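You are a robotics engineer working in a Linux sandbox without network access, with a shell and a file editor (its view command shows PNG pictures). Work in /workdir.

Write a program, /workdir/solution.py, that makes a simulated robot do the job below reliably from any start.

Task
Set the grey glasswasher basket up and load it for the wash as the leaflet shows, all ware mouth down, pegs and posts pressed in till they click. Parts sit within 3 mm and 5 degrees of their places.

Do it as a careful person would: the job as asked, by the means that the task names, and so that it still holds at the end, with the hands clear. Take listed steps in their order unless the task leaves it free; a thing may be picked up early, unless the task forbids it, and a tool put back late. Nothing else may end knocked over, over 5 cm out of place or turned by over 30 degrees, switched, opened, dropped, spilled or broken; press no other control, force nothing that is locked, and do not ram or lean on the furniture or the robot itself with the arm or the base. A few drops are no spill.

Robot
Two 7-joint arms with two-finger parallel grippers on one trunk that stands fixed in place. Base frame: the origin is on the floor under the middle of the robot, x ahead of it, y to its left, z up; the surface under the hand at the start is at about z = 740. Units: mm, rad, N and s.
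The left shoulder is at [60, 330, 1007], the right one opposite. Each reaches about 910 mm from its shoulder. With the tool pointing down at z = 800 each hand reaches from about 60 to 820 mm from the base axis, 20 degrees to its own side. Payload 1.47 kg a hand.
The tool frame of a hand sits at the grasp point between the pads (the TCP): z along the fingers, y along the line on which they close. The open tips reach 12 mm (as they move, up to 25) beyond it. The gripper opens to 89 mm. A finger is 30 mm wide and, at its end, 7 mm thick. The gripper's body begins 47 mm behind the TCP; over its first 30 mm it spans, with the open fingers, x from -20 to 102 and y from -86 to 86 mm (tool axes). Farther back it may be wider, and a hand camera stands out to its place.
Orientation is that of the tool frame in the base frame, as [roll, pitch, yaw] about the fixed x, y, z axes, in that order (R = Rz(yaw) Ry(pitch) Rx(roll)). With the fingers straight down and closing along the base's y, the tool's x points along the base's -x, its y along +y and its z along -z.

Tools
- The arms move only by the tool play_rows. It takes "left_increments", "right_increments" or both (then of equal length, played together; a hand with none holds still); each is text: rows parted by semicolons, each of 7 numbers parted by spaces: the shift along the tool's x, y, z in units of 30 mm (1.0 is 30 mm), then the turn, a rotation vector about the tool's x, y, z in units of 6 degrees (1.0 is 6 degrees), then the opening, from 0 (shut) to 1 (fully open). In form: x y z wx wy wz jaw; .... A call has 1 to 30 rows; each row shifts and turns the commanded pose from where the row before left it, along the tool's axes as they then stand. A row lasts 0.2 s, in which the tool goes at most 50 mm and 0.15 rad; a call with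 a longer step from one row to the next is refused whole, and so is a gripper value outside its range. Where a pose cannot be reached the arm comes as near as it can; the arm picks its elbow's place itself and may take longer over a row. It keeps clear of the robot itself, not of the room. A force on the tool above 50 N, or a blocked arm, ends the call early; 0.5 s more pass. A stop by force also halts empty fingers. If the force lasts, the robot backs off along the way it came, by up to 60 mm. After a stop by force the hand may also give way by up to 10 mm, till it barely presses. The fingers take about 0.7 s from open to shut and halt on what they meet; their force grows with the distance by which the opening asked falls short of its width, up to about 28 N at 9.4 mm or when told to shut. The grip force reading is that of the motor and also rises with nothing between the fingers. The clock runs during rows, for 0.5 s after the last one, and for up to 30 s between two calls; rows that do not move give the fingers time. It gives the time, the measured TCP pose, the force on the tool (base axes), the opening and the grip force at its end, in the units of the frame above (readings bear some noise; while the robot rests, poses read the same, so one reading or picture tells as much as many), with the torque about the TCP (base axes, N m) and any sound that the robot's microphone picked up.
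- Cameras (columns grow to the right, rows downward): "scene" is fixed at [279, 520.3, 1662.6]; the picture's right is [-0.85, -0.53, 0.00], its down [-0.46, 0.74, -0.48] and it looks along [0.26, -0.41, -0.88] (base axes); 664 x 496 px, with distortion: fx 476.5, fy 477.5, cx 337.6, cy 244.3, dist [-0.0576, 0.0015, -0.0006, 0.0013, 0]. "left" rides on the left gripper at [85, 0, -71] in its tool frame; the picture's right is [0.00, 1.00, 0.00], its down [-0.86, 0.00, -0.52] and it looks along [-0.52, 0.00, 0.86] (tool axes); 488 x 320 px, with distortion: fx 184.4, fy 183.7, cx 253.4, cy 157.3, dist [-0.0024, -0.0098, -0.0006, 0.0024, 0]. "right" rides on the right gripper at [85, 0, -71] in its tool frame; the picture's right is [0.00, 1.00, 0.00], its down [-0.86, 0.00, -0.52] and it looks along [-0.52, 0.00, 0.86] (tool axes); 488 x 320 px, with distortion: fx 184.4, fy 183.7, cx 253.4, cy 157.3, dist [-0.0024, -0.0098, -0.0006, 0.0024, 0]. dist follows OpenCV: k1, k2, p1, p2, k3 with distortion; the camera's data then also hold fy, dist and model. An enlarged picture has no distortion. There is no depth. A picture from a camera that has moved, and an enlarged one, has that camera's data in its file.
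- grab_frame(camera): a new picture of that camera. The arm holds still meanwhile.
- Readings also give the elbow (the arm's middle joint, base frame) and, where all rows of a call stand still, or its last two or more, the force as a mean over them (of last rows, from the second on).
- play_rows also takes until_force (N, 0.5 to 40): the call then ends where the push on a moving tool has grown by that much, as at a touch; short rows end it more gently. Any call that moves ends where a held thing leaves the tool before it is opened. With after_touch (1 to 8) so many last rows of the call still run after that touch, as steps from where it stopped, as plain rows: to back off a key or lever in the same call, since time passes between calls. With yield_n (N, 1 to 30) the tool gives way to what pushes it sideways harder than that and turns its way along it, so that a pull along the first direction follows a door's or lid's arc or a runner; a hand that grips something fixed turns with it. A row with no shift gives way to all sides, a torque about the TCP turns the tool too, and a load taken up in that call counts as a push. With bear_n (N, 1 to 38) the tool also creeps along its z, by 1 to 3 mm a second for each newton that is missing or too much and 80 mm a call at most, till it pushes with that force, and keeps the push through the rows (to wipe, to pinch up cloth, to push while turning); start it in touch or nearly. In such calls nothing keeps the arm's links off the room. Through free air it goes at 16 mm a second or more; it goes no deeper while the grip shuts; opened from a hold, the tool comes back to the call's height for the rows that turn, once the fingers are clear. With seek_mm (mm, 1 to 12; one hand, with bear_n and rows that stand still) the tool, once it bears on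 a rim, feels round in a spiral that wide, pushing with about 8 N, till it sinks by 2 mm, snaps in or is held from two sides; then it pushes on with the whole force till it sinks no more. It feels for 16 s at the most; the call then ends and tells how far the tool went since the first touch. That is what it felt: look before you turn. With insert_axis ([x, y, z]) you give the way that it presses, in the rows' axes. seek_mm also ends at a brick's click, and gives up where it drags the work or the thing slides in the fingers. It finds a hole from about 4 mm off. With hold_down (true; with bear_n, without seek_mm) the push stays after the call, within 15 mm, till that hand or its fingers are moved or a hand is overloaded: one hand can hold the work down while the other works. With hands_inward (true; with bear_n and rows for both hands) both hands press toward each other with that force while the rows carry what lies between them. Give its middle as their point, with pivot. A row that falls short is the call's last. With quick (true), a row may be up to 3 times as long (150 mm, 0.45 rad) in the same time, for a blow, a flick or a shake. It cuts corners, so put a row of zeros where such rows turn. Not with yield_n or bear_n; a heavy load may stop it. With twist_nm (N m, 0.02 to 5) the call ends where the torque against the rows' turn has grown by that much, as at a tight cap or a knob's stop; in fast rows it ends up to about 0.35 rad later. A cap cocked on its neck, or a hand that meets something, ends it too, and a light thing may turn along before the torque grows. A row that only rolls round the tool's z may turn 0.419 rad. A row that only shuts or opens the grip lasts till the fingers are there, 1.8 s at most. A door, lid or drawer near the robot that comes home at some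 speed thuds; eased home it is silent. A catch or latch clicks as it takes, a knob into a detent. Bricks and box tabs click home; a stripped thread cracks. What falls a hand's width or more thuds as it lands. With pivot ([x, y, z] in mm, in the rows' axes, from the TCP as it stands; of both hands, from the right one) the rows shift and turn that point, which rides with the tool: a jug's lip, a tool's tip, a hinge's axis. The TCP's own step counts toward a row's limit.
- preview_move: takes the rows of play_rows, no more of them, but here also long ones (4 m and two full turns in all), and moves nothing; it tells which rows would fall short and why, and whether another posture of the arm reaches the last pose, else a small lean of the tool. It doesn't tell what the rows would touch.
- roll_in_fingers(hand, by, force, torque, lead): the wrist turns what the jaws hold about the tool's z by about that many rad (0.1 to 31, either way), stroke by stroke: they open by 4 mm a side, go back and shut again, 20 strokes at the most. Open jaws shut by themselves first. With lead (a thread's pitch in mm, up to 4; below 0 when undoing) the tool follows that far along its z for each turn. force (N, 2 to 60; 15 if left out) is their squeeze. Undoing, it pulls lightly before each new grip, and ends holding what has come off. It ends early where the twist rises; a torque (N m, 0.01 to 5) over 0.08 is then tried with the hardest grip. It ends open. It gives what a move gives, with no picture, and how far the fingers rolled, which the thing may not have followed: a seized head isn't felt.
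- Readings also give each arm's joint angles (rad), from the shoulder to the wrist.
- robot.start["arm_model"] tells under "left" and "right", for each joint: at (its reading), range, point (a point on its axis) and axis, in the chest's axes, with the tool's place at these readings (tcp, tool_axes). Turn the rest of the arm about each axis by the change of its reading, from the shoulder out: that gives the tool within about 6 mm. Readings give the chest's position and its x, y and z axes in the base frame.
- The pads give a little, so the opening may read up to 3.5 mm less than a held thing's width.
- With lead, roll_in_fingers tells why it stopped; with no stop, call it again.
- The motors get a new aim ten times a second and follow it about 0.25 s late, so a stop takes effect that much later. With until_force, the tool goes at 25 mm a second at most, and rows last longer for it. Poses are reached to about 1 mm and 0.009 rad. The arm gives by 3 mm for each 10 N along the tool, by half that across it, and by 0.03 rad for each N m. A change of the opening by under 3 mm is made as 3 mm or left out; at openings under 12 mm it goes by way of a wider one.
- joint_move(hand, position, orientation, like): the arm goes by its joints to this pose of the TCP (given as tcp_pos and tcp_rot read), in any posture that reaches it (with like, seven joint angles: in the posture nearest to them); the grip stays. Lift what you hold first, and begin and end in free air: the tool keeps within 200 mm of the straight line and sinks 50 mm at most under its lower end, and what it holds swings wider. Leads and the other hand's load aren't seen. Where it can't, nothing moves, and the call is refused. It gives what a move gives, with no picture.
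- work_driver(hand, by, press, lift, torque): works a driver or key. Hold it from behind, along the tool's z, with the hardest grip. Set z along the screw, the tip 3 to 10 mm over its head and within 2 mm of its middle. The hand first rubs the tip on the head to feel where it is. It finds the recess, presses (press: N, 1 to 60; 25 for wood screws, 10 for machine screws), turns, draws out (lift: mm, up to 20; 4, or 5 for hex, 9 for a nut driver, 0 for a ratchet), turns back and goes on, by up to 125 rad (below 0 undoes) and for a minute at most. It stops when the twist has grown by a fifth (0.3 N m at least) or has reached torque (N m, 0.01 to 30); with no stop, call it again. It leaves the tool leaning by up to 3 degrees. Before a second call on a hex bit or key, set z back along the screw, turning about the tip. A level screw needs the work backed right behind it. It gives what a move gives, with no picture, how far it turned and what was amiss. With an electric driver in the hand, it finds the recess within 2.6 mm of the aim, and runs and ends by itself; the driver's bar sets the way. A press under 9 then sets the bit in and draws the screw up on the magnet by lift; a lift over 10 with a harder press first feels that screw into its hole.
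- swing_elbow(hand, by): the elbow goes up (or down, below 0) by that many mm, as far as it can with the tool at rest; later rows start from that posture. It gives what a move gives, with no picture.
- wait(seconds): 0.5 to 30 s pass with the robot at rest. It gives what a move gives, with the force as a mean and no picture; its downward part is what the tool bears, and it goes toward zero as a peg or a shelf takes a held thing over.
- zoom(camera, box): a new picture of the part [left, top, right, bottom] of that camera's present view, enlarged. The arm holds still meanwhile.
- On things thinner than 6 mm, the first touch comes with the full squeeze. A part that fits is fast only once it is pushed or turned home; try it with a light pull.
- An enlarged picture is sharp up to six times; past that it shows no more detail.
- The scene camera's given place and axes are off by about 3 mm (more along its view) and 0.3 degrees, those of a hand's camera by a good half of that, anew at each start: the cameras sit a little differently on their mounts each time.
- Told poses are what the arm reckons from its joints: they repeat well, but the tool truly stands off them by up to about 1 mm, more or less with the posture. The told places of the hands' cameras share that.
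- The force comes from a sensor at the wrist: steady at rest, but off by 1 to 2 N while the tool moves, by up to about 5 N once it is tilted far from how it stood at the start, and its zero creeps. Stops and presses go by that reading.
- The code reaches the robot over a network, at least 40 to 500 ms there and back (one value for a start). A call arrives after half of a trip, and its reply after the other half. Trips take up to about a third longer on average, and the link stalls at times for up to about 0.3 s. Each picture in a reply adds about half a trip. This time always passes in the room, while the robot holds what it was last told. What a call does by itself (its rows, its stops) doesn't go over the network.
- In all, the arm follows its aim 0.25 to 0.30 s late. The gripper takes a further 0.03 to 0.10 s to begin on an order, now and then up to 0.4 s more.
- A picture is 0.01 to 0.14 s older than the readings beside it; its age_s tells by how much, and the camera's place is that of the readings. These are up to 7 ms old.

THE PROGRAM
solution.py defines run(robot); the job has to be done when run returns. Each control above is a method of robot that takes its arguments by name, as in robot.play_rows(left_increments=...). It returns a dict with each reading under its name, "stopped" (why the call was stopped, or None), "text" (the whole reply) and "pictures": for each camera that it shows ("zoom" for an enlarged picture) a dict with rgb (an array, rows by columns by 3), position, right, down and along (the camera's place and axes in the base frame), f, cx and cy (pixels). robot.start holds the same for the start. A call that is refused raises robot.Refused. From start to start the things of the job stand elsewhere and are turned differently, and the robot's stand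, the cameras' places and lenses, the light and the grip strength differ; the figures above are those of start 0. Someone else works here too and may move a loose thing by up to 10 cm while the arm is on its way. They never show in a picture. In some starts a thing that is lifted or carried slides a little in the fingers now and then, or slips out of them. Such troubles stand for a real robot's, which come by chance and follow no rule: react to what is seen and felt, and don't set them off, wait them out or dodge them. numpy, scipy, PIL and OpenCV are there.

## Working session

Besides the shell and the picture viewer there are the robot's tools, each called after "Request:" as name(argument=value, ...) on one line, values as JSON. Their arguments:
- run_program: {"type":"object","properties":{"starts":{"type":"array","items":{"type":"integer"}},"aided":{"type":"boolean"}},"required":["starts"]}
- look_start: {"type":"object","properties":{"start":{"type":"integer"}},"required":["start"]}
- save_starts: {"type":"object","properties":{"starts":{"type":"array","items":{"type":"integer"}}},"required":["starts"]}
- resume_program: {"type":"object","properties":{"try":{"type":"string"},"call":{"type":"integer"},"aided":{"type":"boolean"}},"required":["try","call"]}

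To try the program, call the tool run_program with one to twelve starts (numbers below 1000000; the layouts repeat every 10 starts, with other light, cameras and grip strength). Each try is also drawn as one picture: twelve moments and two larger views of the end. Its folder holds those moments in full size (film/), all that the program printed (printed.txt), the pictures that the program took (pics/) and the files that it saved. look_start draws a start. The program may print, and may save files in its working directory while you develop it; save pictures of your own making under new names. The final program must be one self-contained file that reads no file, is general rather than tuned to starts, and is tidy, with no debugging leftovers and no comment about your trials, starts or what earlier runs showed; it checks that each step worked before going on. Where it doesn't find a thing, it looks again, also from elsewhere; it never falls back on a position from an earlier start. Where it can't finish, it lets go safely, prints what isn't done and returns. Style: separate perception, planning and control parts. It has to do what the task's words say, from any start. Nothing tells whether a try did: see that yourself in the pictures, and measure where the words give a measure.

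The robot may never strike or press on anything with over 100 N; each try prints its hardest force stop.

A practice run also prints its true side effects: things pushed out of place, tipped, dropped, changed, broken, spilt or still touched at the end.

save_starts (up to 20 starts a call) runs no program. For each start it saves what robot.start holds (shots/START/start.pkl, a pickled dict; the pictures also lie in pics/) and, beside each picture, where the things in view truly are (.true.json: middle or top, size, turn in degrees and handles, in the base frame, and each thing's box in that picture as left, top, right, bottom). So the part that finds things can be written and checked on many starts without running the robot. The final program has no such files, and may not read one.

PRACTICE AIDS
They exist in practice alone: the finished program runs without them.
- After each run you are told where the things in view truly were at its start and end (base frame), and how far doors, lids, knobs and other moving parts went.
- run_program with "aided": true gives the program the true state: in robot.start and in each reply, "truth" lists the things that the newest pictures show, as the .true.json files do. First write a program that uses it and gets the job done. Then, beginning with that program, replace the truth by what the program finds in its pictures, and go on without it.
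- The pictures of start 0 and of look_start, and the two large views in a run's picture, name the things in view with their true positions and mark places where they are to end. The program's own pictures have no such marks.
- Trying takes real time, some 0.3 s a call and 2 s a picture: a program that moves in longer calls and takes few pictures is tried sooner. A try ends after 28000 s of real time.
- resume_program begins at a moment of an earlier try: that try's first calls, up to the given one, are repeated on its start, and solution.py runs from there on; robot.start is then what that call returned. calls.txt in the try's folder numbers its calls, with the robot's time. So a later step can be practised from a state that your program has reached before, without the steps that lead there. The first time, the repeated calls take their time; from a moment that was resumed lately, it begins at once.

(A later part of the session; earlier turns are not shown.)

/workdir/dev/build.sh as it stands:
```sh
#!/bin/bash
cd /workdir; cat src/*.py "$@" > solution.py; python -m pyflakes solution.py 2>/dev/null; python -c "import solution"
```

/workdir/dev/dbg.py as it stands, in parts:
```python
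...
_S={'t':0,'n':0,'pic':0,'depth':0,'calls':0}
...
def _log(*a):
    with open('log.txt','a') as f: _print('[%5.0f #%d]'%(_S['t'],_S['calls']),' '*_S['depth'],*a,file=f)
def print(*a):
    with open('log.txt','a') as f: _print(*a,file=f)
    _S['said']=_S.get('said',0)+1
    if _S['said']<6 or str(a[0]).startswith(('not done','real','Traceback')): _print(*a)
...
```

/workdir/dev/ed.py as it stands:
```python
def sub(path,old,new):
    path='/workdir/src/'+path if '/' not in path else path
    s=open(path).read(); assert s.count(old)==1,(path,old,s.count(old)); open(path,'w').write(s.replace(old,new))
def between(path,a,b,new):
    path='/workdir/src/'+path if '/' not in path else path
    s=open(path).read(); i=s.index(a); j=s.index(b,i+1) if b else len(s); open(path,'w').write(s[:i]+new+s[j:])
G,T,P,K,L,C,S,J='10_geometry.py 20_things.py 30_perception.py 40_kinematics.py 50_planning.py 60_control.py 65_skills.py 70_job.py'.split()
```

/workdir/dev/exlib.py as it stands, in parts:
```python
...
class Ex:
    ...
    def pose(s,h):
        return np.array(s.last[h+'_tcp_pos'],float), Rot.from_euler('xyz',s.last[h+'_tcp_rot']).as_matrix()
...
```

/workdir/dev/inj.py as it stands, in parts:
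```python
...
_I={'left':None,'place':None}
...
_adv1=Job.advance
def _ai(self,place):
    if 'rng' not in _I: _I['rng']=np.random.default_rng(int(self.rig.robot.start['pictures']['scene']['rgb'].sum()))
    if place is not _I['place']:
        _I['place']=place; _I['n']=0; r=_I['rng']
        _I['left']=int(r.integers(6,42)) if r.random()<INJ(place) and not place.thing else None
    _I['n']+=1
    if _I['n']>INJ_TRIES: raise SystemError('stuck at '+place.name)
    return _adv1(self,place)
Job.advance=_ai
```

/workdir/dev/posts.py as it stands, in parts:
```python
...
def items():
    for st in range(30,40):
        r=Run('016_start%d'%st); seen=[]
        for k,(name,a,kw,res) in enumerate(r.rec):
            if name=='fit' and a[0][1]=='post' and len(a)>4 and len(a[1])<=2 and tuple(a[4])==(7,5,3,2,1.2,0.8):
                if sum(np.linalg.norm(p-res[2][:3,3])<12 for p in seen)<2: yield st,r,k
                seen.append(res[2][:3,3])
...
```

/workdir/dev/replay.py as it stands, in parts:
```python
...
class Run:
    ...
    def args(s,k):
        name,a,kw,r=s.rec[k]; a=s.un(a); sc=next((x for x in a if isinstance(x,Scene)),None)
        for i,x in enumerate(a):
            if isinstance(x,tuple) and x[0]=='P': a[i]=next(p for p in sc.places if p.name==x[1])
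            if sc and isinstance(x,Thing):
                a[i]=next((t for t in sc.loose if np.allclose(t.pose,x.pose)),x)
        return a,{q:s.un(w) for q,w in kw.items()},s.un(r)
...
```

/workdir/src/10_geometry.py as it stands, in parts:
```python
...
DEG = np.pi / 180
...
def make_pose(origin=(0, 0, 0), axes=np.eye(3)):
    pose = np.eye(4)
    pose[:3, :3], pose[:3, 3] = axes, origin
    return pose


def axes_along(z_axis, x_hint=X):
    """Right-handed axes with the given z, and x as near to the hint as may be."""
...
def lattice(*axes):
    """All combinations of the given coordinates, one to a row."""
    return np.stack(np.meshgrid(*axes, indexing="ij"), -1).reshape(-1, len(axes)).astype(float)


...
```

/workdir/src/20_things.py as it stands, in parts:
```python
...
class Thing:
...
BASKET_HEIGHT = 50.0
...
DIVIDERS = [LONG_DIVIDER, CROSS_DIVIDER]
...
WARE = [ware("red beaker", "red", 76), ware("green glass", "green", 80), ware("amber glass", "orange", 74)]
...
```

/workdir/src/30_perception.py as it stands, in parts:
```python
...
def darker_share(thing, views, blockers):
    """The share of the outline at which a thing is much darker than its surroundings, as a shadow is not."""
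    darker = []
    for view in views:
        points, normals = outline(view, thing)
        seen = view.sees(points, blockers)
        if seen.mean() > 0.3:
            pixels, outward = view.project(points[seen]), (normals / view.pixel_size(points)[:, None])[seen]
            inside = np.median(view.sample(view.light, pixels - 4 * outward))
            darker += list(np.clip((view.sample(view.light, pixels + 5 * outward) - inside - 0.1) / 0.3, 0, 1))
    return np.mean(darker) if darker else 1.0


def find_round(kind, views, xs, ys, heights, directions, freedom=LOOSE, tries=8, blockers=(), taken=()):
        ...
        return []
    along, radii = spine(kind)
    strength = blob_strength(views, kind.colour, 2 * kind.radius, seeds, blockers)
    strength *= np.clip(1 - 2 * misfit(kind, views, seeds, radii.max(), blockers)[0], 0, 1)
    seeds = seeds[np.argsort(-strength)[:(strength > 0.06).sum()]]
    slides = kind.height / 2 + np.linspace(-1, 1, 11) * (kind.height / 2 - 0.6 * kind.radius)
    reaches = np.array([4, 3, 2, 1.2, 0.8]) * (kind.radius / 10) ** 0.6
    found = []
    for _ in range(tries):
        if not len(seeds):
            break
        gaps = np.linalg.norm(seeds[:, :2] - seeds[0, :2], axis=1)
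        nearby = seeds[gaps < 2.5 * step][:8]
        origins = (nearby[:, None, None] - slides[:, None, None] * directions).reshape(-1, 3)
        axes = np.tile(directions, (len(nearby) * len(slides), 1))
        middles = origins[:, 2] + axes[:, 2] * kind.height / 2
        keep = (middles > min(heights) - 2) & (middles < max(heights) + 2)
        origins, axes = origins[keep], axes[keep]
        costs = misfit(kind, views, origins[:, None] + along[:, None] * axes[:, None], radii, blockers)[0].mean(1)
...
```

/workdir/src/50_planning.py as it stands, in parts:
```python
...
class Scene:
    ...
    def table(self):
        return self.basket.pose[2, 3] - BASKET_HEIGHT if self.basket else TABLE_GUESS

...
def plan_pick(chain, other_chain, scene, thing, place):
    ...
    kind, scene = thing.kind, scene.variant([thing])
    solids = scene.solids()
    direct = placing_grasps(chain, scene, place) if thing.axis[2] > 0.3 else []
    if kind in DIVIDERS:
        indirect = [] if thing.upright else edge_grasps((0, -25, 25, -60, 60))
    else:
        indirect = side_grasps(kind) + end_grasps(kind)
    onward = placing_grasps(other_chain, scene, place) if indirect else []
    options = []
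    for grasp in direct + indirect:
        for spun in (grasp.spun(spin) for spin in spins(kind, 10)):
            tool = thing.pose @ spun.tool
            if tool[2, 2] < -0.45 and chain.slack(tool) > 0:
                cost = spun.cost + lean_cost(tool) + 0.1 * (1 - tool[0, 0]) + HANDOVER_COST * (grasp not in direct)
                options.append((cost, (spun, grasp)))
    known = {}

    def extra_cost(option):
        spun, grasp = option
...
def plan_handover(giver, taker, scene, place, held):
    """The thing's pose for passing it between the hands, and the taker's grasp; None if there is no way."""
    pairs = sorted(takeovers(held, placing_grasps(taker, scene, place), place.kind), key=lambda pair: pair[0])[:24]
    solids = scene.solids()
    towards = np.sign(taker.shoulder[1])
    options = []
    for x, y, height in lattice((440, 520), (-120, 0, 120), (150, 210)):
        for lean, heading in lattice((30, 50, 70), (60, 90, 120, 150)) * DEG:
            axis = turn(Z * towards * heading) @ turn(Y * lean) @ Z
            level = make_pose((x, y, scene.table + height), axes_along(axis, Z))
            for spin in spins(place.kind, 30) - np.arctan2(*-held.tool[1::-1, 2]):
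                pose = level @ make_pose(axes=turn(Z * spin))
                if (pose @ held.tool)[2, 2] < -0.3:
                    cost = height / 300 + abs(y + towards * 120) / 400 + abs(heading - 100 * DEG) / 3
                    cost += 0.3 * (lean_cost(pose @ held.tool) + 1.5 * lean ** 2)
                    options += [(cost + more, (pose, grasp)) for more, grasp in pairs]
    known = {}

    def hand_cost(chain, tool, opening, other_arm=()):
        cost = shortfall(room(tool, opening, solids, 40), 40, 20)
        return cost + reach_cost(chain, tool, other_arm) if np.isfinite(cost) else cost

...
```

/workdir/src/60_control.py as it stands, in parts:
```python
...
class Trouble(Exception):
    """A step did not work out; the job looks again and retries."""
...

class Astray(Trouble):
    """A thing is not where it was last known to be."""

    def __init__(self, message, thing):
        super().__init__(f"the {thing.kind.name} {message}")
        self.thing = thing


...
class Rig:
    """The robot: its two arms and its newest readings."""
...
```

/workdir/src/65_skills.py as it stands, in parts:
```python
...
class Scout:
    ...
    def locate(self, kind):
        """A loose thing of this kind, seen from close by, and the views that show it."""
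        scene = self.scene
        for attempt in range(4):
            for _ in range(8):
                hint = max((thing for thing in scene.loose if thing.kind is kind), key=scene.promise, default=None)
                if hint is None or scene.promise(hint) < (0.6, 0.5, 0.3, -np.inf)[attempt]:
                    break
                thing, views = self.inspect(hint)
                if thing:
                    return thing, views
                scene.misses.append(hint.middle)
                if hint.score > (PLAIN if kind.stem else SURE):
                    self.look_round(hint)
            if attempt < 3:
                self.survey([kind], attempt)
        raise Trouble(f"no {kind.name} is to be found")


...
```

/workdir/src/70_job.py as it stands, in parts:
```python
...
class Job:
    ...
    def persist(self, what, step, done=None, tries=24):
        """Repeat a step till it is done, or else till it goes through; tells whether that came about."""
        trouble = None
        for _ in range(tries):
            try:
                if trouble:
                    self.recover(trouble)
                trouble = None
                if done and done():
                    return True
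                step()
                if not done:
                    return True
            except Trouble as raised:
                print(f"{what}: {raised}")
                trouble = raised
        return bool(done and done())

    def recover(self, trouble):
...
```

```bash
cd /workdir && cat src/40_kinematics.py; sed -n 1,200p src/70_job.py | tail -60
```

```text
# =============================================================================
# Planning: what the arms reach
# =============================================================================

class Chain:
    """The joints of one arm, from the model that the robot tells at the start."""

    WRIST_BACK = 247.0     # from the TCP back to the level of the sixth joint
    WRIST_ASIDE = 76.0     # from the tool's axis to the sixth joint
    FOREARM = 270.0        # the straight part of it, back from the sixth joint
    LINK_RADIUS = 60.0
    LONGEST = 628.0        # from the shoulder to the sixth joint, a little short of stretched
    MOST_FOLDED = 2.85     # the elbow's angle
    JOINT_STIFFNESS = np.array([1500, 1500, 1000, 1000, 1000, 800, 800])    # N m to a rad
    TOOL_GIVE = np.array([0.15, 0.15, 0.3])                                 # mm to a N, along the tool's axes

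    def __init__(self, start, side):
        model = start["arm_model"][side]
        chest = make_pose(start["chest position"], np.transpose(start["chest axes"]))
        self.zero = np.array(model["at"])
        self.low, self.high = np.transpose(model["range"])
        self.points = carry(chest, model["point"])
        self.axes = unit(np.array(model["axis"]) @ chest[:3, :3].T)
        self.tool = chest @ make_pose(model["tcp"], Rotation.from_matrix(np.transpose(model["tool_axes"])).as_matrix())
        self.shoulder = self.points[0]
        self.base_sense = np.sign(self.axes[0, 2])

    def frames(self, joints):
        """The tool's pose, and for each joint a point on its axis and the axis."""
        pose, points, axes = np.eye(4), [], []
        for point, axis, angle in zip(self.points, self.axes, joints - self.zero):
            points.append(carry(pose, point))
            axes.append(pose[:3, :3] @ axis)
            spin = turn(axis * angle)
            pose = pose @ make_pose(point - spin @ point, spin)
        return pose @ self.tool, np.array(points), np.array(axes)

    def forward(self, joints):
        """The tool's pose and the Jacobian, whose shifts count in units of 300 mm."""
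        pose, points, axes = self.frames(joints)
        return pose, np.vstack([np.cross(axes, pose[:3, 3] - points).T / 300, axes.T])

    def middle_lines(self, joints):
        """The ends of the straight pieces that lead from the shoulder to the wrist."""
        pose, points, axes = self.frames(joints)
        shoulder, elbow, wrist = points[[0, 3, 4]]
        bends = [shoulder, elbow, wrist + self.FOREARM * axes[4] * np.sign(axes[4] @ (elbow - wrist)), wrist,
                 pose[:3, 3] - self.WRIST_BACK * pose[:3, 2]]
        return list(zip(bends, bends[1:]))

    def link_solids(self, joints):
        return [Solid.link(start, end, self.LINK_RADIUS) for start, end in self.middle_lines(joints)]

    def link_points(self, joints):
        return np.vstack([np.linspace(start, end, 9) for start, end in self.middle_lines(joints)])

    def approach(self, joints, goal, rounds, level_elbow=False):
        """Joint angles nearer to the goal, with no regard to the last joint's range."""
        for _ in range(rounds):
            pose, jacobian = self.forward(joints)
            error = np.r_[(goal[:3, 3] - pose[:3, 3]) / 300, rotvec_of(goal[:3, :3] @ pose[:3, :3].T)]
            if level_elbow:
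                jacobian, error = np.vstack([jacobian, np.eye(7)[2]]), np.r_[error, -joints[2]]
            if np.abs(error).max() < 5e-4:
                return joints, True
            step = jacobian.T @ np.linalg.solve(jacobian @ jacobian.T + 2e-4 * np.eye(len(error)), error)
            joints = joints + step * min(1, 0.5 / np.abs(step).max())
            joints[:6] = np.clip(joints[:6], self.low[:6] + 0.03, self.high[:6] - 0.03)
        return joints, False

    def track(self, joints, poses):
        """The joint angles at each of the poses, as the arm goes from one to the next."""
        for pose in poses:
            joints, _ = self.approach(joints, pose, 3)
            yield joints

    def posture(self, goal):
        """Elbow-up joint angles for a tool pose, or None if it is out of easy reach."""
        if self.slack(goal) < 0:
            return None
        wrist = goal[:3, 3] - self.WRIST_BACK * goal[:3, 2] - self.shoulder
        joints = np.array([self.base_sense * np.arctan2(wrist[1], wrist[0]), 0.3, 0, 1.6, 0, 1.2, 0])
        start = self.forward(joints)[0]
        for pose in blend(start, goal, 0.5, 300):
            joints, _ = self.approach(joints, pose, 2, True)
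        joints, reached = self.approach(joints, goal, 15, True)
        joints[6] = (joints[6] + np.pi) % (2 * np.pi) - np.pi
        easy = abs(joints[6]) < self.high[6] - 0.35 and joints[5] > 0.2 and joints[3] < 2.65 and abs(joints[4]) < 2.2
        return joints if reached and easy else None

    def slack(self, tools):
        """Roughly by how much the arm could still stretch at these tool poses."""
        along = tools[..., :3, 2]
        way = self.shoulder - (tools[..., :3, 3] - self.WRIST_BACK * along)
        across = way - along * (way * along).sum(-1, keepdims=True)
        return self.LONGEST - np.linalg.norm(way - self.WRIST_ASIDE * unit(across), axis=-1)

    def give(self, joints, force):
        """The shift and the turn by which the tool gives way to a force."""
        pose, jacobian = self.forward(joints)
        motion = jacobian @ (0.3 * force @ jacobian[:3] / self.JOINT_STIFFNESS)
        return 300 * motion[:3] + pose[:3, :3] @ (self.TOOL_GIVE * (force @ pose[:3, :3])), motion[3:]

    def winding(self, joints, start, goal):
        """The extra roll (none or a full turn) that keeps the last joint in range on the way."""
        *_, joints = self.track(joints, blend(start, goal, 0.3, 100))
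        pose, jacobian = self.forward(joints)
        return -2 * np.pi * np.round(joints[6] / (2 * np.pi)) * np.sign(jacobian[3:, 6] @ pose[:3, 2])


def swing_and_roll(start, goal):
    """Split the turn between two poses into a swing of the tool's z and a roll about it."""
    swing = unit(np.cross(start[:3, 2], goal[:3, 2])) * angle_between(start[:3, 2], goal[:3, 2])
    rest = (turn(swing) @ start[:3, :3]).T @ goal[:3, :3]
    return swing, np.arctan2(rest[1, 0], rest[0, 0])


def blend(start, goal, angle_step, step, extra_roll=0.0, eased=False):
    """Poses from the start (left out) to the goal, no farther apart than the steps."""
    swing, roll = swing_and_roll(start, goal)
    roll += extra_roll
    way = goal[:3, 3] - start[:3, 3]
    length = max(np.linalg.norm(way) / step, np.hypot(np.linalg.norm(swing), roll) / angle_step, 1e-3)
    strides = np.ones(int(np.ceil(length)))
    if eased and length > 1:
        strides = np.r_[0.35, 0.7, np.ones(int(np.ceil(max(length - 2.1, 0)))), 0.7, 0.35]
    return [make_pose(start[:3, 3] + share * way, turn(share * swing) @ start[:3, :3] @ turn(share * roll * Z))
            for share in np.cumsum(strides) / strides.sum()]


        if place and not self.carrier:
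            thing, views = self.scout.inspect(hint)
        if thing:
            _, grasp, arm = self.handler.best_pick(self.scene, thing, place)
            if grasp is None:
                raise Trouble(f"the {thing.kind.name} lies where it can't be taken")
            self.handler.pick(thing, views, grasp, arm)
        if self.carrier:
            self.handler.lay_down(self.carrier)

    def hemmed_in_posts(self):
        """The posts that would be hard to reach once the ware and the other posts stand in the basket."""
        scene, finished = self.scene, self.scene.variant(finished=True)
        return [thing for thing in scene.loose
                if thing.kind is POST and thing.score > 0.55 and clearance(thing.middle, [scene.inside]) < 130
                and self.handler.best_pick(finished, thing, finished.places[-1])[0] > DETOUR_COST]

    def review(self):
        """Measure all the ware once more, since later steps may have shifted it."""
        views = self.handler.registered(self.scout.basket_views())
        for place in self.scene.places:
            if place.kind in WARE:
                self.handler.measure(place, views)

    def fill(self, kinds):
        """Go through the places of these kinds in their order; tells whether all of them got done."""
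        return all(self.persist(place.name, lambda: self.advance(place), lambda: place.done)
                   for place in self.scene.places if place.kind in kinds)

    def check_ware(self, leeway):
        """Set right any ware that is off by more than the leeway; tells whether all of it now sits well."""
        for place in self.scene.places:
            place.leeway = max(place.leeway, leeway)
        self.persist("looking over the ware", self.review, tries=3)
        return self.fill(WARE)

    def work(self):
        """Take the leaflet's steps, each only once the one before is done."""
        if not self.fill(DIVIDERS + PEGS):
            return
        for post in self.hemmed_in_posts():
            self.persist("making room", lambda: self.shift(post), tries=3)
        if self.fill(WARE) and self.check_ware(2.2) and self.fill([POST]):
            self.check_ware(MOST_LEEWAY)

    def finish(self):
        self.persist("letting go", lambda: self.handler.lay_down(self.carrier), lambda: not self.carrier, 5)
        self.persist("parking", self.part_arms, lambda: all(arm.parked for arm in self.rig.arms), 3)
        for place in self.scene.places:
            if not place.done:
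                print(f"not done: the {place.name}")

    def run(self):
        if self.persist("looking over the table", self.get_ready, tries=3):
            self.work()
        self.finish()


def run(robot):
    Job(robot).run()
```

```bash
cd /workdir/dev && cat > /tmp/e1.py <<'EOF'
from ed import *
sub(P,"        if seen.mean() > 0.3:\n","        if seen.sum() > 0.3 * len(seen):\n")
sub(C,'''class Astray(Trouble):''','''class Lost(Trouble):
    """A thing is not to be found anywhere on the table."""


class Astray(Trouble):''')
sub(S,'raise Trouble(f"no {kind.name} is to be found")','raise Lost(f"no {kind.name} is to be found")')
sub(J,'''        for _ in range(tries):
            try:
                if trouble:''','''        while tries > 0:
            try:
                if trouble:''')
sub(J,'''                trouble = raised
''','''                trouble = raised
            tries -= 8 if isinstance(trouble, Lost) else 1
''')
sub(L,'''    """The thing's pose for passing it between the hands, and the taker's grasp; None if there is no way."""
''','''    """The thing's pose for passing it between the hands, and the taker's grasp; None if there is no way.

    The best spot is beside the basket on the giver's side, well in from the table's edge.
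    """
''')
sub(L,'''    options = []
    for x, y, height in lattice((440, 520), (-120, 0, 120), (150, 210)):
''','''    best_x, best_y = scene.basket.pose[:2, 3] + (20, -towards * 220)
    options = []
    for x, y, height in lattice(np.arange(best_x, 400, -75), best_y + towards * np.array([0, 100, 220]), (150, 210)):
''')
sub(L,"cost = height / 300 + abs(y + towards * 120) / 400 + abs(heading - 100 * DEG) / 3","cost = height / 300 + (best_x - x) / 250 + abs(y - best_y) / 400 + abs(heading - 100 * DEG) / 3")
EOF
PYTHONPATH=.:$PYTHONPATH python /tmp/e1.py; cat > /tmp/t3.py <<'EOF'
from replay import *
for name in sorted(glob.glob('/workdir/runs/021_*'))+['/workdir/runs/022_start31','/workdir/runs/022_start33']:
    r=Run(name.split('/')[-1])
    ks=[k for k,x in enumerate(r.rec) if x[0]=='plan_handover']
    for k in ks[::2][:4]:
        a,kw,old=r.args(k); t=time.time(); new=plan_handover(*a)
        print(name[-7:],k,a[3].name,'basket',a[2].basket.pose[:2,3].round(),'old',old and old[0][:3,3].round(),'new',new and new[0][:3,3].round(),new and new[0][:3,2].round(2),new and round(new[1].cost,2),old and round(old[1].cost,2),'%.1fs'%(time.time()-t))
EOF
PYTHONPATH=.:$PYTHONPATH python /tmp/t3.py
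```

```text
start50 243 right cross divider basket [555. 101.] old [ 440. -120.  890.] new [ 575. -119.  890.] [0.   0.5  0.87] 0.82 0.82 3.2s
start50 312 green peg basket [555. 101.] old [520. 120. 890.] new [575. 321. 890.] [ 0.   -0.77  0.64] 0.52 0.52 3.1s
start50 513 far left post basket [555. 101.] old [ 520. -120.  890.] new [ 575. -119.  890.] [0.   0.77 0.64] 0.0 0.0 2.6s
start50 577 near left post basket [555. 101.] old [ 520. -120.  890.] new [ 575. -119.  890.] [0.   0.5  0.87] 0.09 0.09 1.5s
start51 139 red peg basket [555.   0.] old None new None None None None 1.2s
start51 177 green peg basket [555.   0.] old [520. 120. 889.] new [575. 220. 889.] [ 0.   -0.77  0.64] 0.01 0.01 1.7s
start51 409 far left post basket [555.   0.] old [ 520. -120.  889.] new [ 575. -220.  889.] [0.   0.77 0.64] 0.0 0.0 1.4s
start51 461 near left post basket [555.   0.] old [ 520. -120.  889.] new [ 575. -220.  889.] [0.   0.77 0.64] 0.41 0.41 2.8s
start52 123 red peg basket [554. -49.] old None new None None None None 3.0s
start52 160 green peg basket [554. -49.] old [520. 120. 890.] new [574. 171. 890.] [ 0.   -0.77  0.64] 0.01 0.01 3.4s
start52 195 orange peg basket [554. -49.] old [ 520. -120.  890.] new [ 574. -269.  890.] [0.   0.77 0.64] 0.01 0.01 3.7s
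start52 396 far right post basket [554. -49.] old [ 440. -120.  890.] new [ 574. -269.  890.] [0.47 0.81 0.34] 0.78 0.78 2.4s
start53 163 red peg basket [605.   1.] old [ 520. -120.  890.] new [ 625. -219.  890.] [0.   0.77 0.64] 0.0 0.0 2.4s
start53 206 green peg basket [605.   1.] old [ 520. -120.  890.] new [ 625. -219.  890.] [0.   0.77 0.64] 0.0 0.0 2.4s
start53 398 far left post basket [605.   1.] old [ 520. -120.  890.] new [ 625. -219.  890.] [0.   0.5  0.87] 0.09 0.09 3.4s
start53 453 near left post basket [605.   1.] old [520. 120. 890.] new [625. 221. 890.] [ 0.   -0.77  0.64] 0.02 0.02 2.3s
start54 122 red peg basket [604.  -0.] old [ 520. -120.  889.] new [ 624. -220.  889.] [0.   0.77 0.64] 0.0 0.0 2.0s
start54 180 orange peg basket [604.  -0.] old [520. 120. 889.] new [624. 220. 889.] [ 0.   -0.77  0.64] 0.01 0.01 2.1s
start54 399 far right post basket [604.  -0.] old [520. 120. 889.] new [624. 220. 889.] [ 0.   -0.5   0.87] 0.09 0.09 4.1s
start54 468 near right post basket [604.  -0.] old [ 520. -120.  889.] new [ 624. -220.  889.] [0.   0.77 0.64] 0.42 0.42 2.0s
start55 133 red peg basket [655. 151.] old [ 520. -120.  890.] new [675. -69. 890.] [0.   0.77 0.64] 0.0 0.0 1.5s
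start55 182 orange peg basket [655. 151.] old [ 520. -120.  890.] new [675. -69. 890.] [0.   0.77 0.64] 0.0 0.0 1.8s
start55 410 far right post basket [655. 151.] old [ 520. -120.  890.] new [675. -69. 890.] [0.   0.5  0.87] 0.37 0.37 3.2s
start55 455 near right post basket [655. 151.] old [ 520. -120.  890.] new [675. -69. 890.] [0.   0.77 0.64] 0.01 0.01 2.6s
start56 136 red peg basket [507.  50.] old None new None None None None 2.4s
start56 204 green peg basket [507.  50.] old [520. 120. 891.] new [527. 270. 891.] [ 0.   -0.77  0.64] 0.02 0.02 3.0s
start56 410 far left post basket [507.  50.] old [ 520. -120.  891.] new [ 527. -170.  891.] [0.   0.5  0.87] 0.09 0.09 1.7s
start56 458 near left post basket [507.  50.] old [520. 120. 891.] new [527. 270. 891.] [ 0.   -0.5   0.87] 0.11 0.11 2.8s
start57 205 right cross divider basket [605.   1.] old [ 520. -120.  890.] new [ 625. -219.  890.] [0.   0.5  0.87] 1.1 1.1 3.9s
start57 256 green peg basket [605.   1.] old [ 520. -120.  890.] new [ 625. -219.  890.] [0.   0.77 0.64] 0.0 0.0 2.7s
start57 295 orange peg basket [605.   1.] old [ 520. -120.  890.] new [ 625. -219.  890.] [0.   0.77 0.64] 0.0 0.0 3.5s
start57 499 far right post basket [605.   1.] old [ 520. -120.  950.] new [ 625. -219.  950.] [-0.47  0.81  0.34] 1.63 1.02 11.4s
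start58 141 red peg basket [606. 151.] old None new None None None None 0.2s
start58 183 green peg basket [606. 151.] old [ 520. -120.  890.] new [626. -69. 890.] [0.   0.77 0.64] 0.0 0.0 5.4s
start59 109 red peg basket [555.   1.] old None new None None None None 2.1s
start59 148 green peg basket [555.   1.] old [520. 120. 890.] new [575. 221. 890.] [ 0.   -0.77  0.64] 0.01 0.01 2.4s
start59 366 far right post basket [555.   1.] old [ 520. -120.  890.] new [ 575. -219.  890.] [0.   0.5  0.87] 0.38 0.38 1.9s
start59 453 near right post basket [555.   1.] old [ 520. -120.  890.] new [ 575. -219.  890.] [0.   0.5  0.87] 0.02 0.02 2.3s
start33 120 right cross divider basket [605.   1.] old [ 520. -120.  890.] new [ 625. -219.  890.] [0.   0.94 0.34] 0.84 0.84 3.1s
```

```bash
cd /workdir/dev && cat > /tmp/e1.py <<'EOF'
from ed import *
sub(L,"The best spot is beside the basket on the giver's side, well in from the table's edge.","The best spot is on the parts' side of the basket, well in from the table's edge.")
between(L,"    best_x, best_y =","        for lean, heading in",'''    best_spot = scene.basket.pose[:3, 3] + (20, -220, -BASKET_HEIGHT)
    options = []
    for x, y, height in lattice((0, -75, -150), (0, 100, 220, 340), (150, 210)):
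''')
sub(L,"level = make_pose((x, y, scene.table + height), axes_along(axis, Z))","level = make_pose(best_spot + (x, y, height), axes_along(axis, Z))")
sub(L,"cost = height / 300 + (best_x - x) / 250 + abs(y - best_y) / 400 +","cost = height / 300 - x / 250 + y / 400 +")
EOF
PYTHONPATH=.:$PYTHONPATH python /tmp/e1.py; PYTHONPATH=.:$PYTHONPATH python /tmp/t3.py | grep "old \[5.0. 120\|None"
```

```text
start50 312 green peg basket [555. 101.] old [520. 120. 890.] new [ 575. -119.  890.] [ 0.   -0.77  0.64] 0.52 0.52 2.5s
start51 139 red peg basket [555.   0.] old None new None None None None 2.4s
start51 177 green peg basket [555.   0.] old [520. 120. 889.] new [ 575. -220.  889.] [ 0.   -0.77  0.64] 0.01 0.01 3.3s
start52 123 red peg basket [554. -49.] old None new None None None None 1.9s
start52 160 green peg basket [554. -49.] old [520. 120. 890.] new [ 574. -269.  890.] [ 0.   -0.77  0.64] 0.01 0.01 2.2s
start53 453 near left post basket [605.   1.] old [520. 120. 890.] new [ 625. -219.  890.] [ 0.   -0.77  0.64] 0.02 0.02 1.6s
start54 180 orange peg basket [604.  -0.] old [520. 120. 889.] new [ 624. -220.  889.] [ 0.   -0.77  0.64] 0.01 0.01 2.1s
start54 399 far right post basket [604.  -0.] old [520. 120. 889.] new [ 624. -220.  889.] [ 0.   -0.77  0.64] 0.09 0.09 3.0s
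start56 136 red peg basket [507.  50.] old None new None None None None 1.7s
start56 204 green peg basket [507.  50.] old [520. 120. 891.] new [ 527. -170.  891.] [ 0.   -0.77  0.64] 0.02 0.02 2.1s
start56 458 near left post basket [507.  50.] old [520. 120. 891.] new [ 527. -170.  891.] [ 0.   -0.77  0.64] 0.11 0.11 1.7s
start58 141 red peg basket [606. 151.] old None new None None None None 0.2s
start59 109 red peg basket [555.   1.] old None new None None None None 2.4s
start59 148 green peg basket [555.   1.] old [520. 120. 890.] new [ 575. -219.  890.] [ 0.   -0.77  0.64] 0.01 0.01 2.6s
```

```bash
cd /workdir && python - <<'EOF'
s=open('dev/inj.py').read()
s=s.replace("""    if _I['n']>INJ_TRIES: raise SystemError('stuck at '+place.name)
    return _adv1(self,place)
""","""    def skip(why):
        _log('SKIP',place.name,why,'truth:',[(k,v) for k,v in _I.get('truth',{}).items() if place.kind.name.split()[-1] in k[0]])
        if place.kind in DIVIDERS: raise SystemError('stuck at '+place.name)
        place.thing,place.clicked=Thing(place.kind,place.pose),True
    if _I['n']>INJ_TRIES: return skip('stuck')
    try: return _adv1(self,place)
    except Lost: skip('lost')
""")
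s+='''_call1=Rig.call
def _ct(self,control,**k):
    r=_call1(self,control,**k)
    if r.get('truth') and control in('zoom','grab_frame'):
        _I.setdefault('all',[]).append((_S['calls'],_S['pic']+1,r['truth']))
        if _S['calls']%10==0: _pk.dump(_I['all'],open('truth.pkl','wb'))
    return r
Rig.call=_ct
'''
open('dev/inj.py','w').write(s)
EOF
cat > dev/i2.py <<'EOF'
INJ=lambda place: 0 if place.kind in DIVIDERS else 0.35 if place.kind in WARE else 0.45
INJ_TRIES=12
EOF
dev/build.sh dev/dbg.py dev/inj.py dev/i2.py
```

```text
(no output)
```

Request:
run_program(starts=[40,41,42,43,44,45,46,47,48,49], aided=true)

```text
start 40: the program ran to its end; ended at 2513 s after 1145 calls; force stops 0; side effects: none; picture: runs/025_start40/film.png
truly, at the start (base frame, mm): 
truly, at the end (base frame, mm): long divider middle [590.0, 101.0, 771.0], turned -90.0 degrees; cross divider middle [555.0, 64.0, 771.0], turned 180.0 degrees; long divider middle [520.0, 101.0, 771.0], turned -90.0 degrees; cross divider middle [555.0, 138.0, 771.0], turned 180.0 degrees; amber water glass middle [483.0, 101.0, 785.0], turned 37.0 degrees; amber water glass middle [485.0, 175.0, 785.0], turned 52.0 degrees; amber water glass middle [486.0, 28.0, 785.0], turned 76.0 degrees; green water glass middle [555.0, 101.0, 788.0], turned 67.0 degrees; green water glass middle [555.0, 174.0, 788.0], turned 48.0 degrees; green water glass middle [555.0, 27.0, 788.0], turned 68.0 degrees; red coffee beaker middle [624.0, 27.0, 786.0], turned 70.0 degrees; red coffee beaker middle [625.0, 174.0, 786.0], turned 34.0 degrees; red coffee beaker middle [625.0, 100.0, 786.0], turned 88.0 degrees; stacking post middle [670.0, 222.0, 810.0], turned -130.0 degrees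; stacking post middle [440.0, -20.0, 810.0], turned -42.0 degrees; stacking post middle [440.0, 222.0, 810.0], turned 160.0 degrees
middle red beaker: the red beaker has slipped from the fingers
left amber glass: the amber glass has slipped from the fingers
far left post: the post has slipped from the fingers
far right post: the post has slipped from the fingers
far right post: the post is not in its place
real 4921 s, sim 2513 s, 7 lines

start 41: the program ran to its end; ended at 3815 s after 1690 calls; force stops 0; side effects: gr glass01 on the floor; picture: runs/025_start41/film.png
truly, at the start (base frame, mm): 
truly, at the end (base frame, mm): long divider middle [631.0, 25.0, 771.0], turned -88.0 degrees; cross divider middle [597.0, -13.0, 771.0], turned -179.0 degrees; long divider middle [561.0, 23.0, 771.0], turned -88.0 degrees; cross divider middle [595.0, 60.0, 771.0], turned -178.0 degrees; amber water glass middle [524.0, 95.0, 785.0], turned 127.0 degrees; amber water glass middle [994.0, -83.0, 26.0], turned 114.0 degrees; amber water glass middle [527.0, -53.0, 785.0], turned 77.0 degrees; green water glass middle [598.0, -51.0, 788.0], turned 47.0 degrees; green water glass middle [602.0, 108.0, 797.0], turned 51.0 degrees; green water glass middle [588.0, 26.0, 804.0], turned -22.0 degrees; red coffee beaker middle [673.0, 91.0, 786.0], turned 107.0 degrees; red coffee beaker middle [666.0, 26.0, 786.0], turned 87.0 degrees; red coffee beaker middle [554.0, 350.0, 782.0], turned 98.0 degrees; stacking post middle [484.0, -100.0, 810.0], turned 40.0 degrees; stacking post middle [714.0, -94.0, 810.0], turned -14.0 degrees; stacking post middle [478.0, 142.0, 810.0], turned -165.0 degrees
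orange peg: the orange peg has slipped from the fingers
orange peg: the orange peg is not in its place
orange peg: the orange peg lies where it can't be taken
orange peg: the orange peg lies where it can't be taken
right red beaker: the left hand did not get there
real 6787 s, sim 3815 s, 45 lines

start 42: the program ran to its end; ended at 2724 s after 1230 calls; force stops 0; side effects: none; picture: runs/025_start42/film.png
truly, at the start (base frame, mm): 
truly, at the end (base frame, mm): long divider middle [592.0, -49.0, 771.0], turned 90.0 degrees; cross divider middle [556.0, -12.0, 771.0], turned 0.0 degrees; long divider middle [522.0, -49.0, 771.0], turned 90.0 degrees; cross divider middle [557.0, -86.0, 771.0], turned 0.0 degrees; amber water glass middle [487.0, -49.0, 785.0], turned 54.0 degrees; amber water glass middle [487.0, 25.0, 785.0], turned 64.0 degrees; amber water glass middle [486.0, -123.0, 785.0], turned 91.0 degrees; green water glass middle [556.0, 26.0, 788.0], turned 43.0 degrees; green water glass middle [556.0, -48.0, 788.0], turned 83.0 degrees; green water glass middle [555.0, -123.0, 788.0], turned 74.0 degrees; red coffee beaker middle [626.0, -47.0, 786.0], turned 89.0 degrees; red coffee beaker middle [626.0, 26.0, 786.0], turned 45.0 degrees; red coffee beaker middle [627.0, -123.0, 786.0], turned 81.0 degrees; stacking post middle [671.0, 72.0, 810.0], turned -133.0 degrees; stacking post middle [441.0, -170.0, 810.0], turned 158.0 degrees; stacking post middle [441.0, 72.0, 810.0], turned 6.0 degrees
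red peg: the red peg has slipped from the fingers
green peg: the green peg has slipped from the fingers
green peg: the green peg is not in its place
green peg: the green peg lies where it can't be taken
orange peg: the orange peg has slipped from the fingers
real 5082 s, sim 2724 s, 9 lines

start 43: the program ran to its end; ended at 3058 s after 1485 calls; force stops 0; side effects: gr mark1 on the floor; picture: runs/025_start43/film.png
truly, at the start (base frame, mm): long divider middle [585.0, -283.0, 771.0], turned -90.0 degrees; cross divider middle [685.0, -283.0, 771.0], turned -90.0 degrees; long divider middle [635.0, -283.0, 771.0], turned -90.0 degrees; cross divider middle [735.0, -283.0, 771.0], turned -90.0 degrees; amber water glass middle [576.0, 284.0, 781.0], turned 92.0 degrees; amber water glass middle [482.0, 200.0, 781.0], turned 92.0 degrees; amber water glass middle [671.0, 367.0, 781.0], turned 92.0 degrees; green water glass middle [476.0, 360.0, 784.0], turned 92.0 degrees; green water glass middle [579.0, 204.0, 784.0], turned 92.0 degrees; green water glass middle [674.0, 287.0, 784.0], turned 92.0 degrees; red coffee beaker middle [479.0, 280.0, 782.0], turned 92.0 degrees; red coffee beaker middle [574.0, 364.0, 782.0], turned 92.0 degrees; red coffee beaker middle [677.0, 208.0, 782.0], turned 92.0 degrees; stacking post middle [496.0, -179.0, 759.0], turned -25.0 degrees; stacking post middle [497.0, -462.0, 751.0], turned -54.0 degrees; stacking post middle [434.0, -151.0, 751.0], turned -136.0 degrees
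truly, at the end (base frame, mm): long divider middle [596.0, 8.0, 771.0], turned -81.0 degrees; cross divider middle [568.0, -34.0, 771.0], turned -171.0 degrees; long divider middle [527.0, -3.0, 771.0], turned -81.0 degrees; cross divider middle [556.0, 39.0, 771.0], turned -171.0 degrees; amber water glass middle [493.0, -8.0, 785.0], turned 108.0 degrees; amber water glass middle [480.0, 65.0, 785.0], turned 51.0 degrees; amber water glass middle [505.0, -81.0, 785.0], turned 93.0 degrees; green water glass middle [566.0, 201.0, 784.0], turned 97.0 degrees; green water glass middle [574.0, -70.0, 788.0], turned 82.0 degrees; green water glass middle [562.0, 3.0, 788.0], turned 89.0 degrees; red coffee beaker middle [555.0, 87.0, 795.0], turned 118.0 degrees; red coffee beaker middle [643.0, -60.0, 786.0], turned -84.0 degrees; red coffee beaker middle [574.0, 362.0, 782.0], turned -129.0 degrees; stacking post middle [467.0, -135.0, 810.0], turned 157.0 degrees; stacking post middle [694.0, -99.0, 810.0], turned -170.0 degrees; stacking post middle [656.0, 140.0, 810.0], turned 95.0 degrees
green peg: the green peg has slipped from the fingers
right red beaker: the red beaker has slipped from the fingers
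middle red beaker: the red beaker has slipped from the fingers
middle red beaker: the red beaker is not in its place
left red beaker: the red beaker has slipped from the fingers
real 5459 s, sim 3058 s, 23 lines

start 44: the program ran to its end; ended at 2514 s after 1169 calls; force stops 0; side effects: none; picture: runs/025_start44/film.png
truly, at the start (base frame, mm): long divider middle [579.0, -272.0, 771.0], turned -88.0 degrees; cross divider middle [679.0, -269.0, 771.0], turned -88.0 degrees; long divider middle [629.0, -271.0, 771.0], turned -88.0 degrees; cross divider middle [729.0, -267.0, 771.0], turned -88.0 degrees; amber water glass middle [579.0, 277.0, 781.0], turned 87.0 degrees; amber water glass middle [476.0, 202.0, 781.0], turned 87.0 degrees; amber water glass middle [681.0, 351.0, 781.0], turned 87.0 degrees; green water glass middle [486.0, 362.0, 784.0], turned 87.0 degrees; green water glass middle [574.0, 197.0, 784.0], turned 87.0 degrees; green water glass middle [677.0, 271.0, 784.0], turned 87.0 degrees; red coffee beaker middle [481.0, 282.0, 782.0], turned 87.0 degrees; red coffee beaker middle [583.0, 357.0, 782.0], turned 87.0 degrees; red coffee beaker middle [672.0, 191.0, 782.0], turned 87.0 degrees; stacking post middle [779.0, -9.0, 751.0], turned 119.0 degrees; stacking post middle [549.0, -279.0, 759.0], turned 1.0 degrees; stacking post middle [443.0, -342.0, 759.0], turned -128.0 degrees
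truly, at the end (base frame, mm): long divider middle [570.0, 1.0, 771.0], turned -90.0 degrees; cross divider middle [606.0, 38.0, 771.0], turned 180.0 degrees; long divider middle [641.0, 1.0, 771.0], turned -90.0 degrees; cross divider middle [606.0, -36.0, 771.0], turned 180.0 degrees; amber water glass middle [535.0, 1.0, 785.0], turned 58.0 degrees; amber water glass middle [536.0, 75.0, 785.0], turned 41.0 degrees; amber water glass middle [536.0, -73.0, 785.0], turned 83.0 degrees; green water glass middle [605.0, 75.0, 788.0], turned 36.0 degrees; green water glass middle [606.0, -73.0, 788.0], turned 89.0 degrees; green water glass middle [606.0, 1.0, 788.0], turned 66.0 degrees; red coffee beaker middle [676.0, 1.0, 786.0], turned 161.0 degrees; red coffee beaker middle [676.0, 75.0, 786.0], turned 37.0 degrees; red coffee beaker middle [675.0, -74.0, 786.0], turned 77.0 degrees; stacking post middle [720.0, 122.0, 810.0], turned -90.0 degrees; stacking post middle [490.0, 122.0, 810.0], turned -137.0 degrees; stacking post middle [720.0, -120.0, 810.0], turned 154.0 degrees
green peg: the green peg has slipped from the fingers
orange peg: the orange peg has slipped from the fingers
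orange peg: the orange peg is not in its place
right red beaker: the red beaker is no longer where it was
middle amber glass: the amber glass has slipped from the fingers
real 5158 s, sim 2514 s, 7 lines

start 45: the program ran to its end; ended at 268 s after 116 calls; force stops 0; side effects: gr long1 is still touched; picture: runs/025_start45/film.png
truly, at the start (base frame, mm): 
truly, at the end (base frame, mm): 
near long divider: it did not go in
near long divider: the long divider has shifted in the fingers
near long divider: there is no free spot
near long divider: there is no free spot
near long divider: there is no free spot
Traceback (most recent call last):
  File "solution.py", line 2877, in run
    try: _resume(robot,*RESUME) if 'RESUME' in globals() else _run(robot)
                                                              ~~~~^^^^^^^
  File "solution.py", line 2753, in run
    Job(robot).run()
    ~~~~~~~~~~~~~~^^
  File "solution.py", line 2748, in run
    self.work()
    ~~~~~~~~~^^
  File "solution.py", line 2732, in work
    if not self.fill(DIVIDERS + PEGS):
           ~~~~~~~~~^^^^^^^^^^^^^^^^^
  File "solution.py", line 2720, in fill
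    return all(self.persist(place.name, lambda: self.advance(place), lambda: place.done)
  File "solution.py", line 2720, in <genexpr>
    return all(self.persist(place.name, lambda: self.advance(place), lambda: place.done)
               ~~~~~~~~~~~~^^^^^^^^^^^^^^^^^^^^^^^^^^^^^^^^^^^^^^^^^^^^^^^^^^^^^^^^^^^^^
  File "solution.py", line 2622, in persist
    step()
    ~~~~^^
  File "solution.py", line 2720, in <lambda>
    return all(self.persist(place.name, lambda: self.advance(place), lambda: place.done)
                                                ~~~~~~~~~~~~^^^^^^^
  File "solution.py", line 2909, in _ai
    if _I['n']>INJ_TRIES: return skip('stuck')
                                 ~~~~^^^^^^^^^
  File "solution.py", line 2907, in skip
    if place.kind in DIVIDERS: raise SystemError('stuck at '+place.name)
                               ^^^^^^^^^^^^^^^^^^^^^^^^^^^^^^^^^^^^^^^^^
SystemError: stuck at near long divider

real 681 s, sim 268 s, 12 lines

start 46: the program ran to its end; ended at 4321 s after 1647 calls; force stops 0; side effects: none; picture: runs/025_start46/film.png
truly, at the start (base frame, mm): 
truly, at the end (base frame, mm): long divider middle [539.0, 51.0, 771.0], turned -90.0 degrees; cross divider middle [504.0, 88.0, 771.0], turned -180.0 degrees; long divider middle [469.0, 51.0, 771.0], turned -90.0 degrees; cross divider middle [504.0, 14.0, 771.0], turned -180.0 degrees; amber water glass middle [435.0, -23.0, 785.0], turned 57.0 degrees; amber water glass middle [434.0, 125.0, 785.0], turned 61.0 degrees; amber water glass middle [434.0, 51.0, 785.0], turned 97.0 degrees; green water glass middle [505.0, 126.0, 788.0], turned 39.0 degrees; green water glass middle [504.0, -22.0, 788.0], turned 77.0 degrees; green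 water glass middle [504.0, 51.0, 788.0], turned 75.0 degrees; red coffee beaker middle [378.0, 320.0, 769.0], turned 7.0 degrees; red coffee beaker middle [575.0, -24.0, 786.0], turned 50.0 degrees; red coffee beaker middle [574.0, 52.0, 786.0], turned 81.0 degrees; stacking post middle [619.0, 173.0, 810.0], turned -151.0 degrees; stacking post middle [321.0, -217.0, 755.0], turned -134.0 degrees; stacking post middle [620.0, -69.0, 810.0], turned 127.0 degrees
red peg: the red peg lies where it can't be taken
red peg: the red peg lies where it can't be taken
red peg: the red peg lies where it can't be taken
red peg: the red peg lies where it can't be taken
red peg: the red peg lies where it can't be taken
Traceback (most recent call last):
  File "solution.py", line 2877, in run
    try: _resume(robot,*RESUME) if 'RESUME' in globals() else _run(robot)
                                                              ~~~~^^^^^^^
  File "solution.py", line 2753, in run
    Job(robot).run()
    ~~~~~~~~~~~~~~^^
  File "solution.py", line 2748, in run
    self.work()
    ~~~~~~~~~^^
  File "solution.py", line 2736, in work
    if self.fill(WARE) and self.check_ware(2.2) and self.fill([POST]):
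                                                    ~~~~~~~~~^^^^^^^^
  File "solution.py", line 2720, in fill
    return all(self.persist(place.name, lambda: self.advance(place), lambda: place.done)
  File "solution.py", line 2720, in <genexpr>
    return all(self.persist(place.name, lambda: self.advance(place), lambda: place.done)
               ~~~~~~~~~~~~^^^^^^^^^^^^^^^^^^^^^^^^^^^^^^^^^^^^^^^^^^^^^^^^^^^^^^^^^^^^^
  File "solution.py", line 2622, in persist
    step()
    ~~~~^^
  File "solution.py", line 2720, in <lambda>
    return all(self.persist(place.name, lambda: self.advance(place), lambda: place.done)
                                                ~~~~~~~~~~~~^^^^^^^
  File "solution.py", line 2910, in _ai
    try: return _adv1(self,place)
                ~~~~~^^^^^^^^^^^^
  File "solution.py", line 2859, in _a
    if _S['t']>4300: raise SystemError('too long')
                     ^^^^^^^^^^^^^^^^^^^^^^^^^^^^^
SystemError: too long

real 6860 s, sim 4321 s, 16 lines

start 47: the program ran to its end; ended at 2400 s after 981 calls; force stops 0; side effects: none; picture: runs/025_start47/film.png
truly, at the start (base frame, mm): 
truly, at the end (base frame, mm): long divider middle [640.0, 0.0, 771.0], turned -90.0 degrees; cross divider middle [605.0, 38.0, 771.0], turned -180.0 degrees; long divider middle [570.0, 0.0, 771.0], turned -90.0 degrees; cross divider middle [605.0, -37.0, 771.0], turned -180.0 degrees; amber water glass middle [536.0, 0.0, 785.0], turned 87.0 degrees; amber water glass middle [535.0, 74.0, 785.0], turned 131.0 degrees; amber water glass middle [535.0, -74.0, 785.0], turned 83.0 degrees; green water glass middle [605.0, 75.0, 788.0], turned 53.0 degrees; green water glass middle [605.0, -74.0, 788.0], turned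 60.0 degrees; green water glass middle [605.0, 0.0, 788.0], turned 65.0 degrees; red coffee beaker middle [676.0, -73.0, 786.0], turned 66.0 degrees; red coffee beaker middle [675.0, 74.0, 786.0], turned 54.0 degrees; red coffee beaker middle [675.0, 0.0, 786.0], turned 82.0 degrees; stacking post middle [490.0, 121.0, 810.0], turned -170.0 degrees; stacking post middle [720.0, 121.0, 810.0], turned -77.0 degrees; stacking post middle [720.0, -121.0, 810.0], turned 15.0 degrees
green peg: the green peg has slipped from the fingers
right green glass: the green glass has slipped from the fingers
far right post: the post has slipped from the fingers
real 4363 s, sim 2399 s, 3 lines

start 48: the program ran to its end; ended at 3123 s after 1300 calls; force stops 0; side effects: gr post1 on the floor; gr mark0 on the floor; gr mark2 on the floor; picture: runs/025_start48/film.png
truly, at the start (base frame, mm): 
truly, at the end (base frame, mm): long divider middle [640.0, 151.0, 771.0], turned -90.0 degrees; cross divider middle [605.0, 188.0, 771.0], turned -180.0 degrees; long divider middle [570.0, 151.0, 771.0], turned -90.0 degrees; cross divider middle [605.0, 114.0, 771.0], turned -180.0 degrees; amber water glass middle [535.0, 224.0, 785.0], turned 54.0 degrees; amber water glass middle [534.0, 77.0, 785.0], turned 76.0 degrees; amber water glass middle [535.0, 150.0, 785.0], turned 82.0 degrees; green water glass middle [604.0, 224.0, 788.0], turned -165.0 degrees; green water glass middle [604.0, 150.0, 788.0], turned 81.0 degrees; green water glass middle [605.0, 76.0, 788.0], turned 104.0 degrees; red coffee beaker middle [675.0, 77.0, 786.0], turned 78.0 degrees; red coffee beaker middle [675.0, 225.0, 786.0], turned 118.0 degrees; red coffee beaker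 middle [675.0, 151.0, 786.0], turned 70.0 degrees; stacking post middle [720.0, 272.0, 810.0], turned 158.0 degrees; stacking post middle [720.0, 30.0, 810.0], turned -23.0 degrees; stacking post middle [490.0, 271.0, 810.0], turned 179.0 degrees
red peg: the red peg has slipped from the fingers
green peg: the green peg has slipped from the fingers
middle red beaker: the red beaker is no longer where it was
right green glass: the green glass has slipped from the fingers
near left post: the post has slipped from the fingers
real 5530 s, sim 3123 s, 5 lines

start 49: the program ran to its end; ended at 2174 s after 1030 calls; force stops 0; side effects: none; picture: runs/025_start49/film.png
truly, at the start (base frame, mm): 
truly, at the end (base frame, mm): long divider middle [519.0, -1.0, 771.0], turned 91.0 degrees; cross divider middle [554.0, -38.0, 771.0], turned 1.0 degrees; long divider middle [589.0, 0.0, 771.0], turned 91.0 degrees; cross divider middle [554.0, 37.0, 771.0], turned 1.0 degrees; amber water glass middle [483.0, 72.0, 785.0], turned 145.0 degrees; amber water glass middle [484.0, -76.0, 785.0], turned 98.0 degrees; amber water glass middle [484.0, -2.0, 785.0], turned 84.0 degrees; green water glass middle [555.0, -75.0, 788.0], turned 74.0 degrees; green water glass middle [555.0, -1.0, 788.0], turned 88.0 degrees; green water glass middle [554.0, 73.0, 788.0], turned 56.0 degrees; red coffee beaker middle [625.0, -74.0, 786.0], turned 70.0 degrees; red coffee beaker middle [624.0, -1.0, 786.0], turned 63.0 degrees; red coffee beaker middle [623.0, 74.0, 786.0], turned 149.0 degrees; stacking post middle [440.0, -123.0, 810.0], turned 147.0 degrees; stacking post middle [668.0, 121.0, 810.0], turned -35.0 degrees; stacking post middle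 [670.0, -121.0, 810.0], turned 121.0 degrees
red peg: the red peg has slipped from the fingers
left red beaker: the red beaker has slipped from the fingers
middle amber glass: the amber glass is no longer where it was
left amber glass: the amber glass has slipped from the fingers
far right post: the post has slipped from the fingers
real 4219 s, sim 2174 s, 5 lines
```

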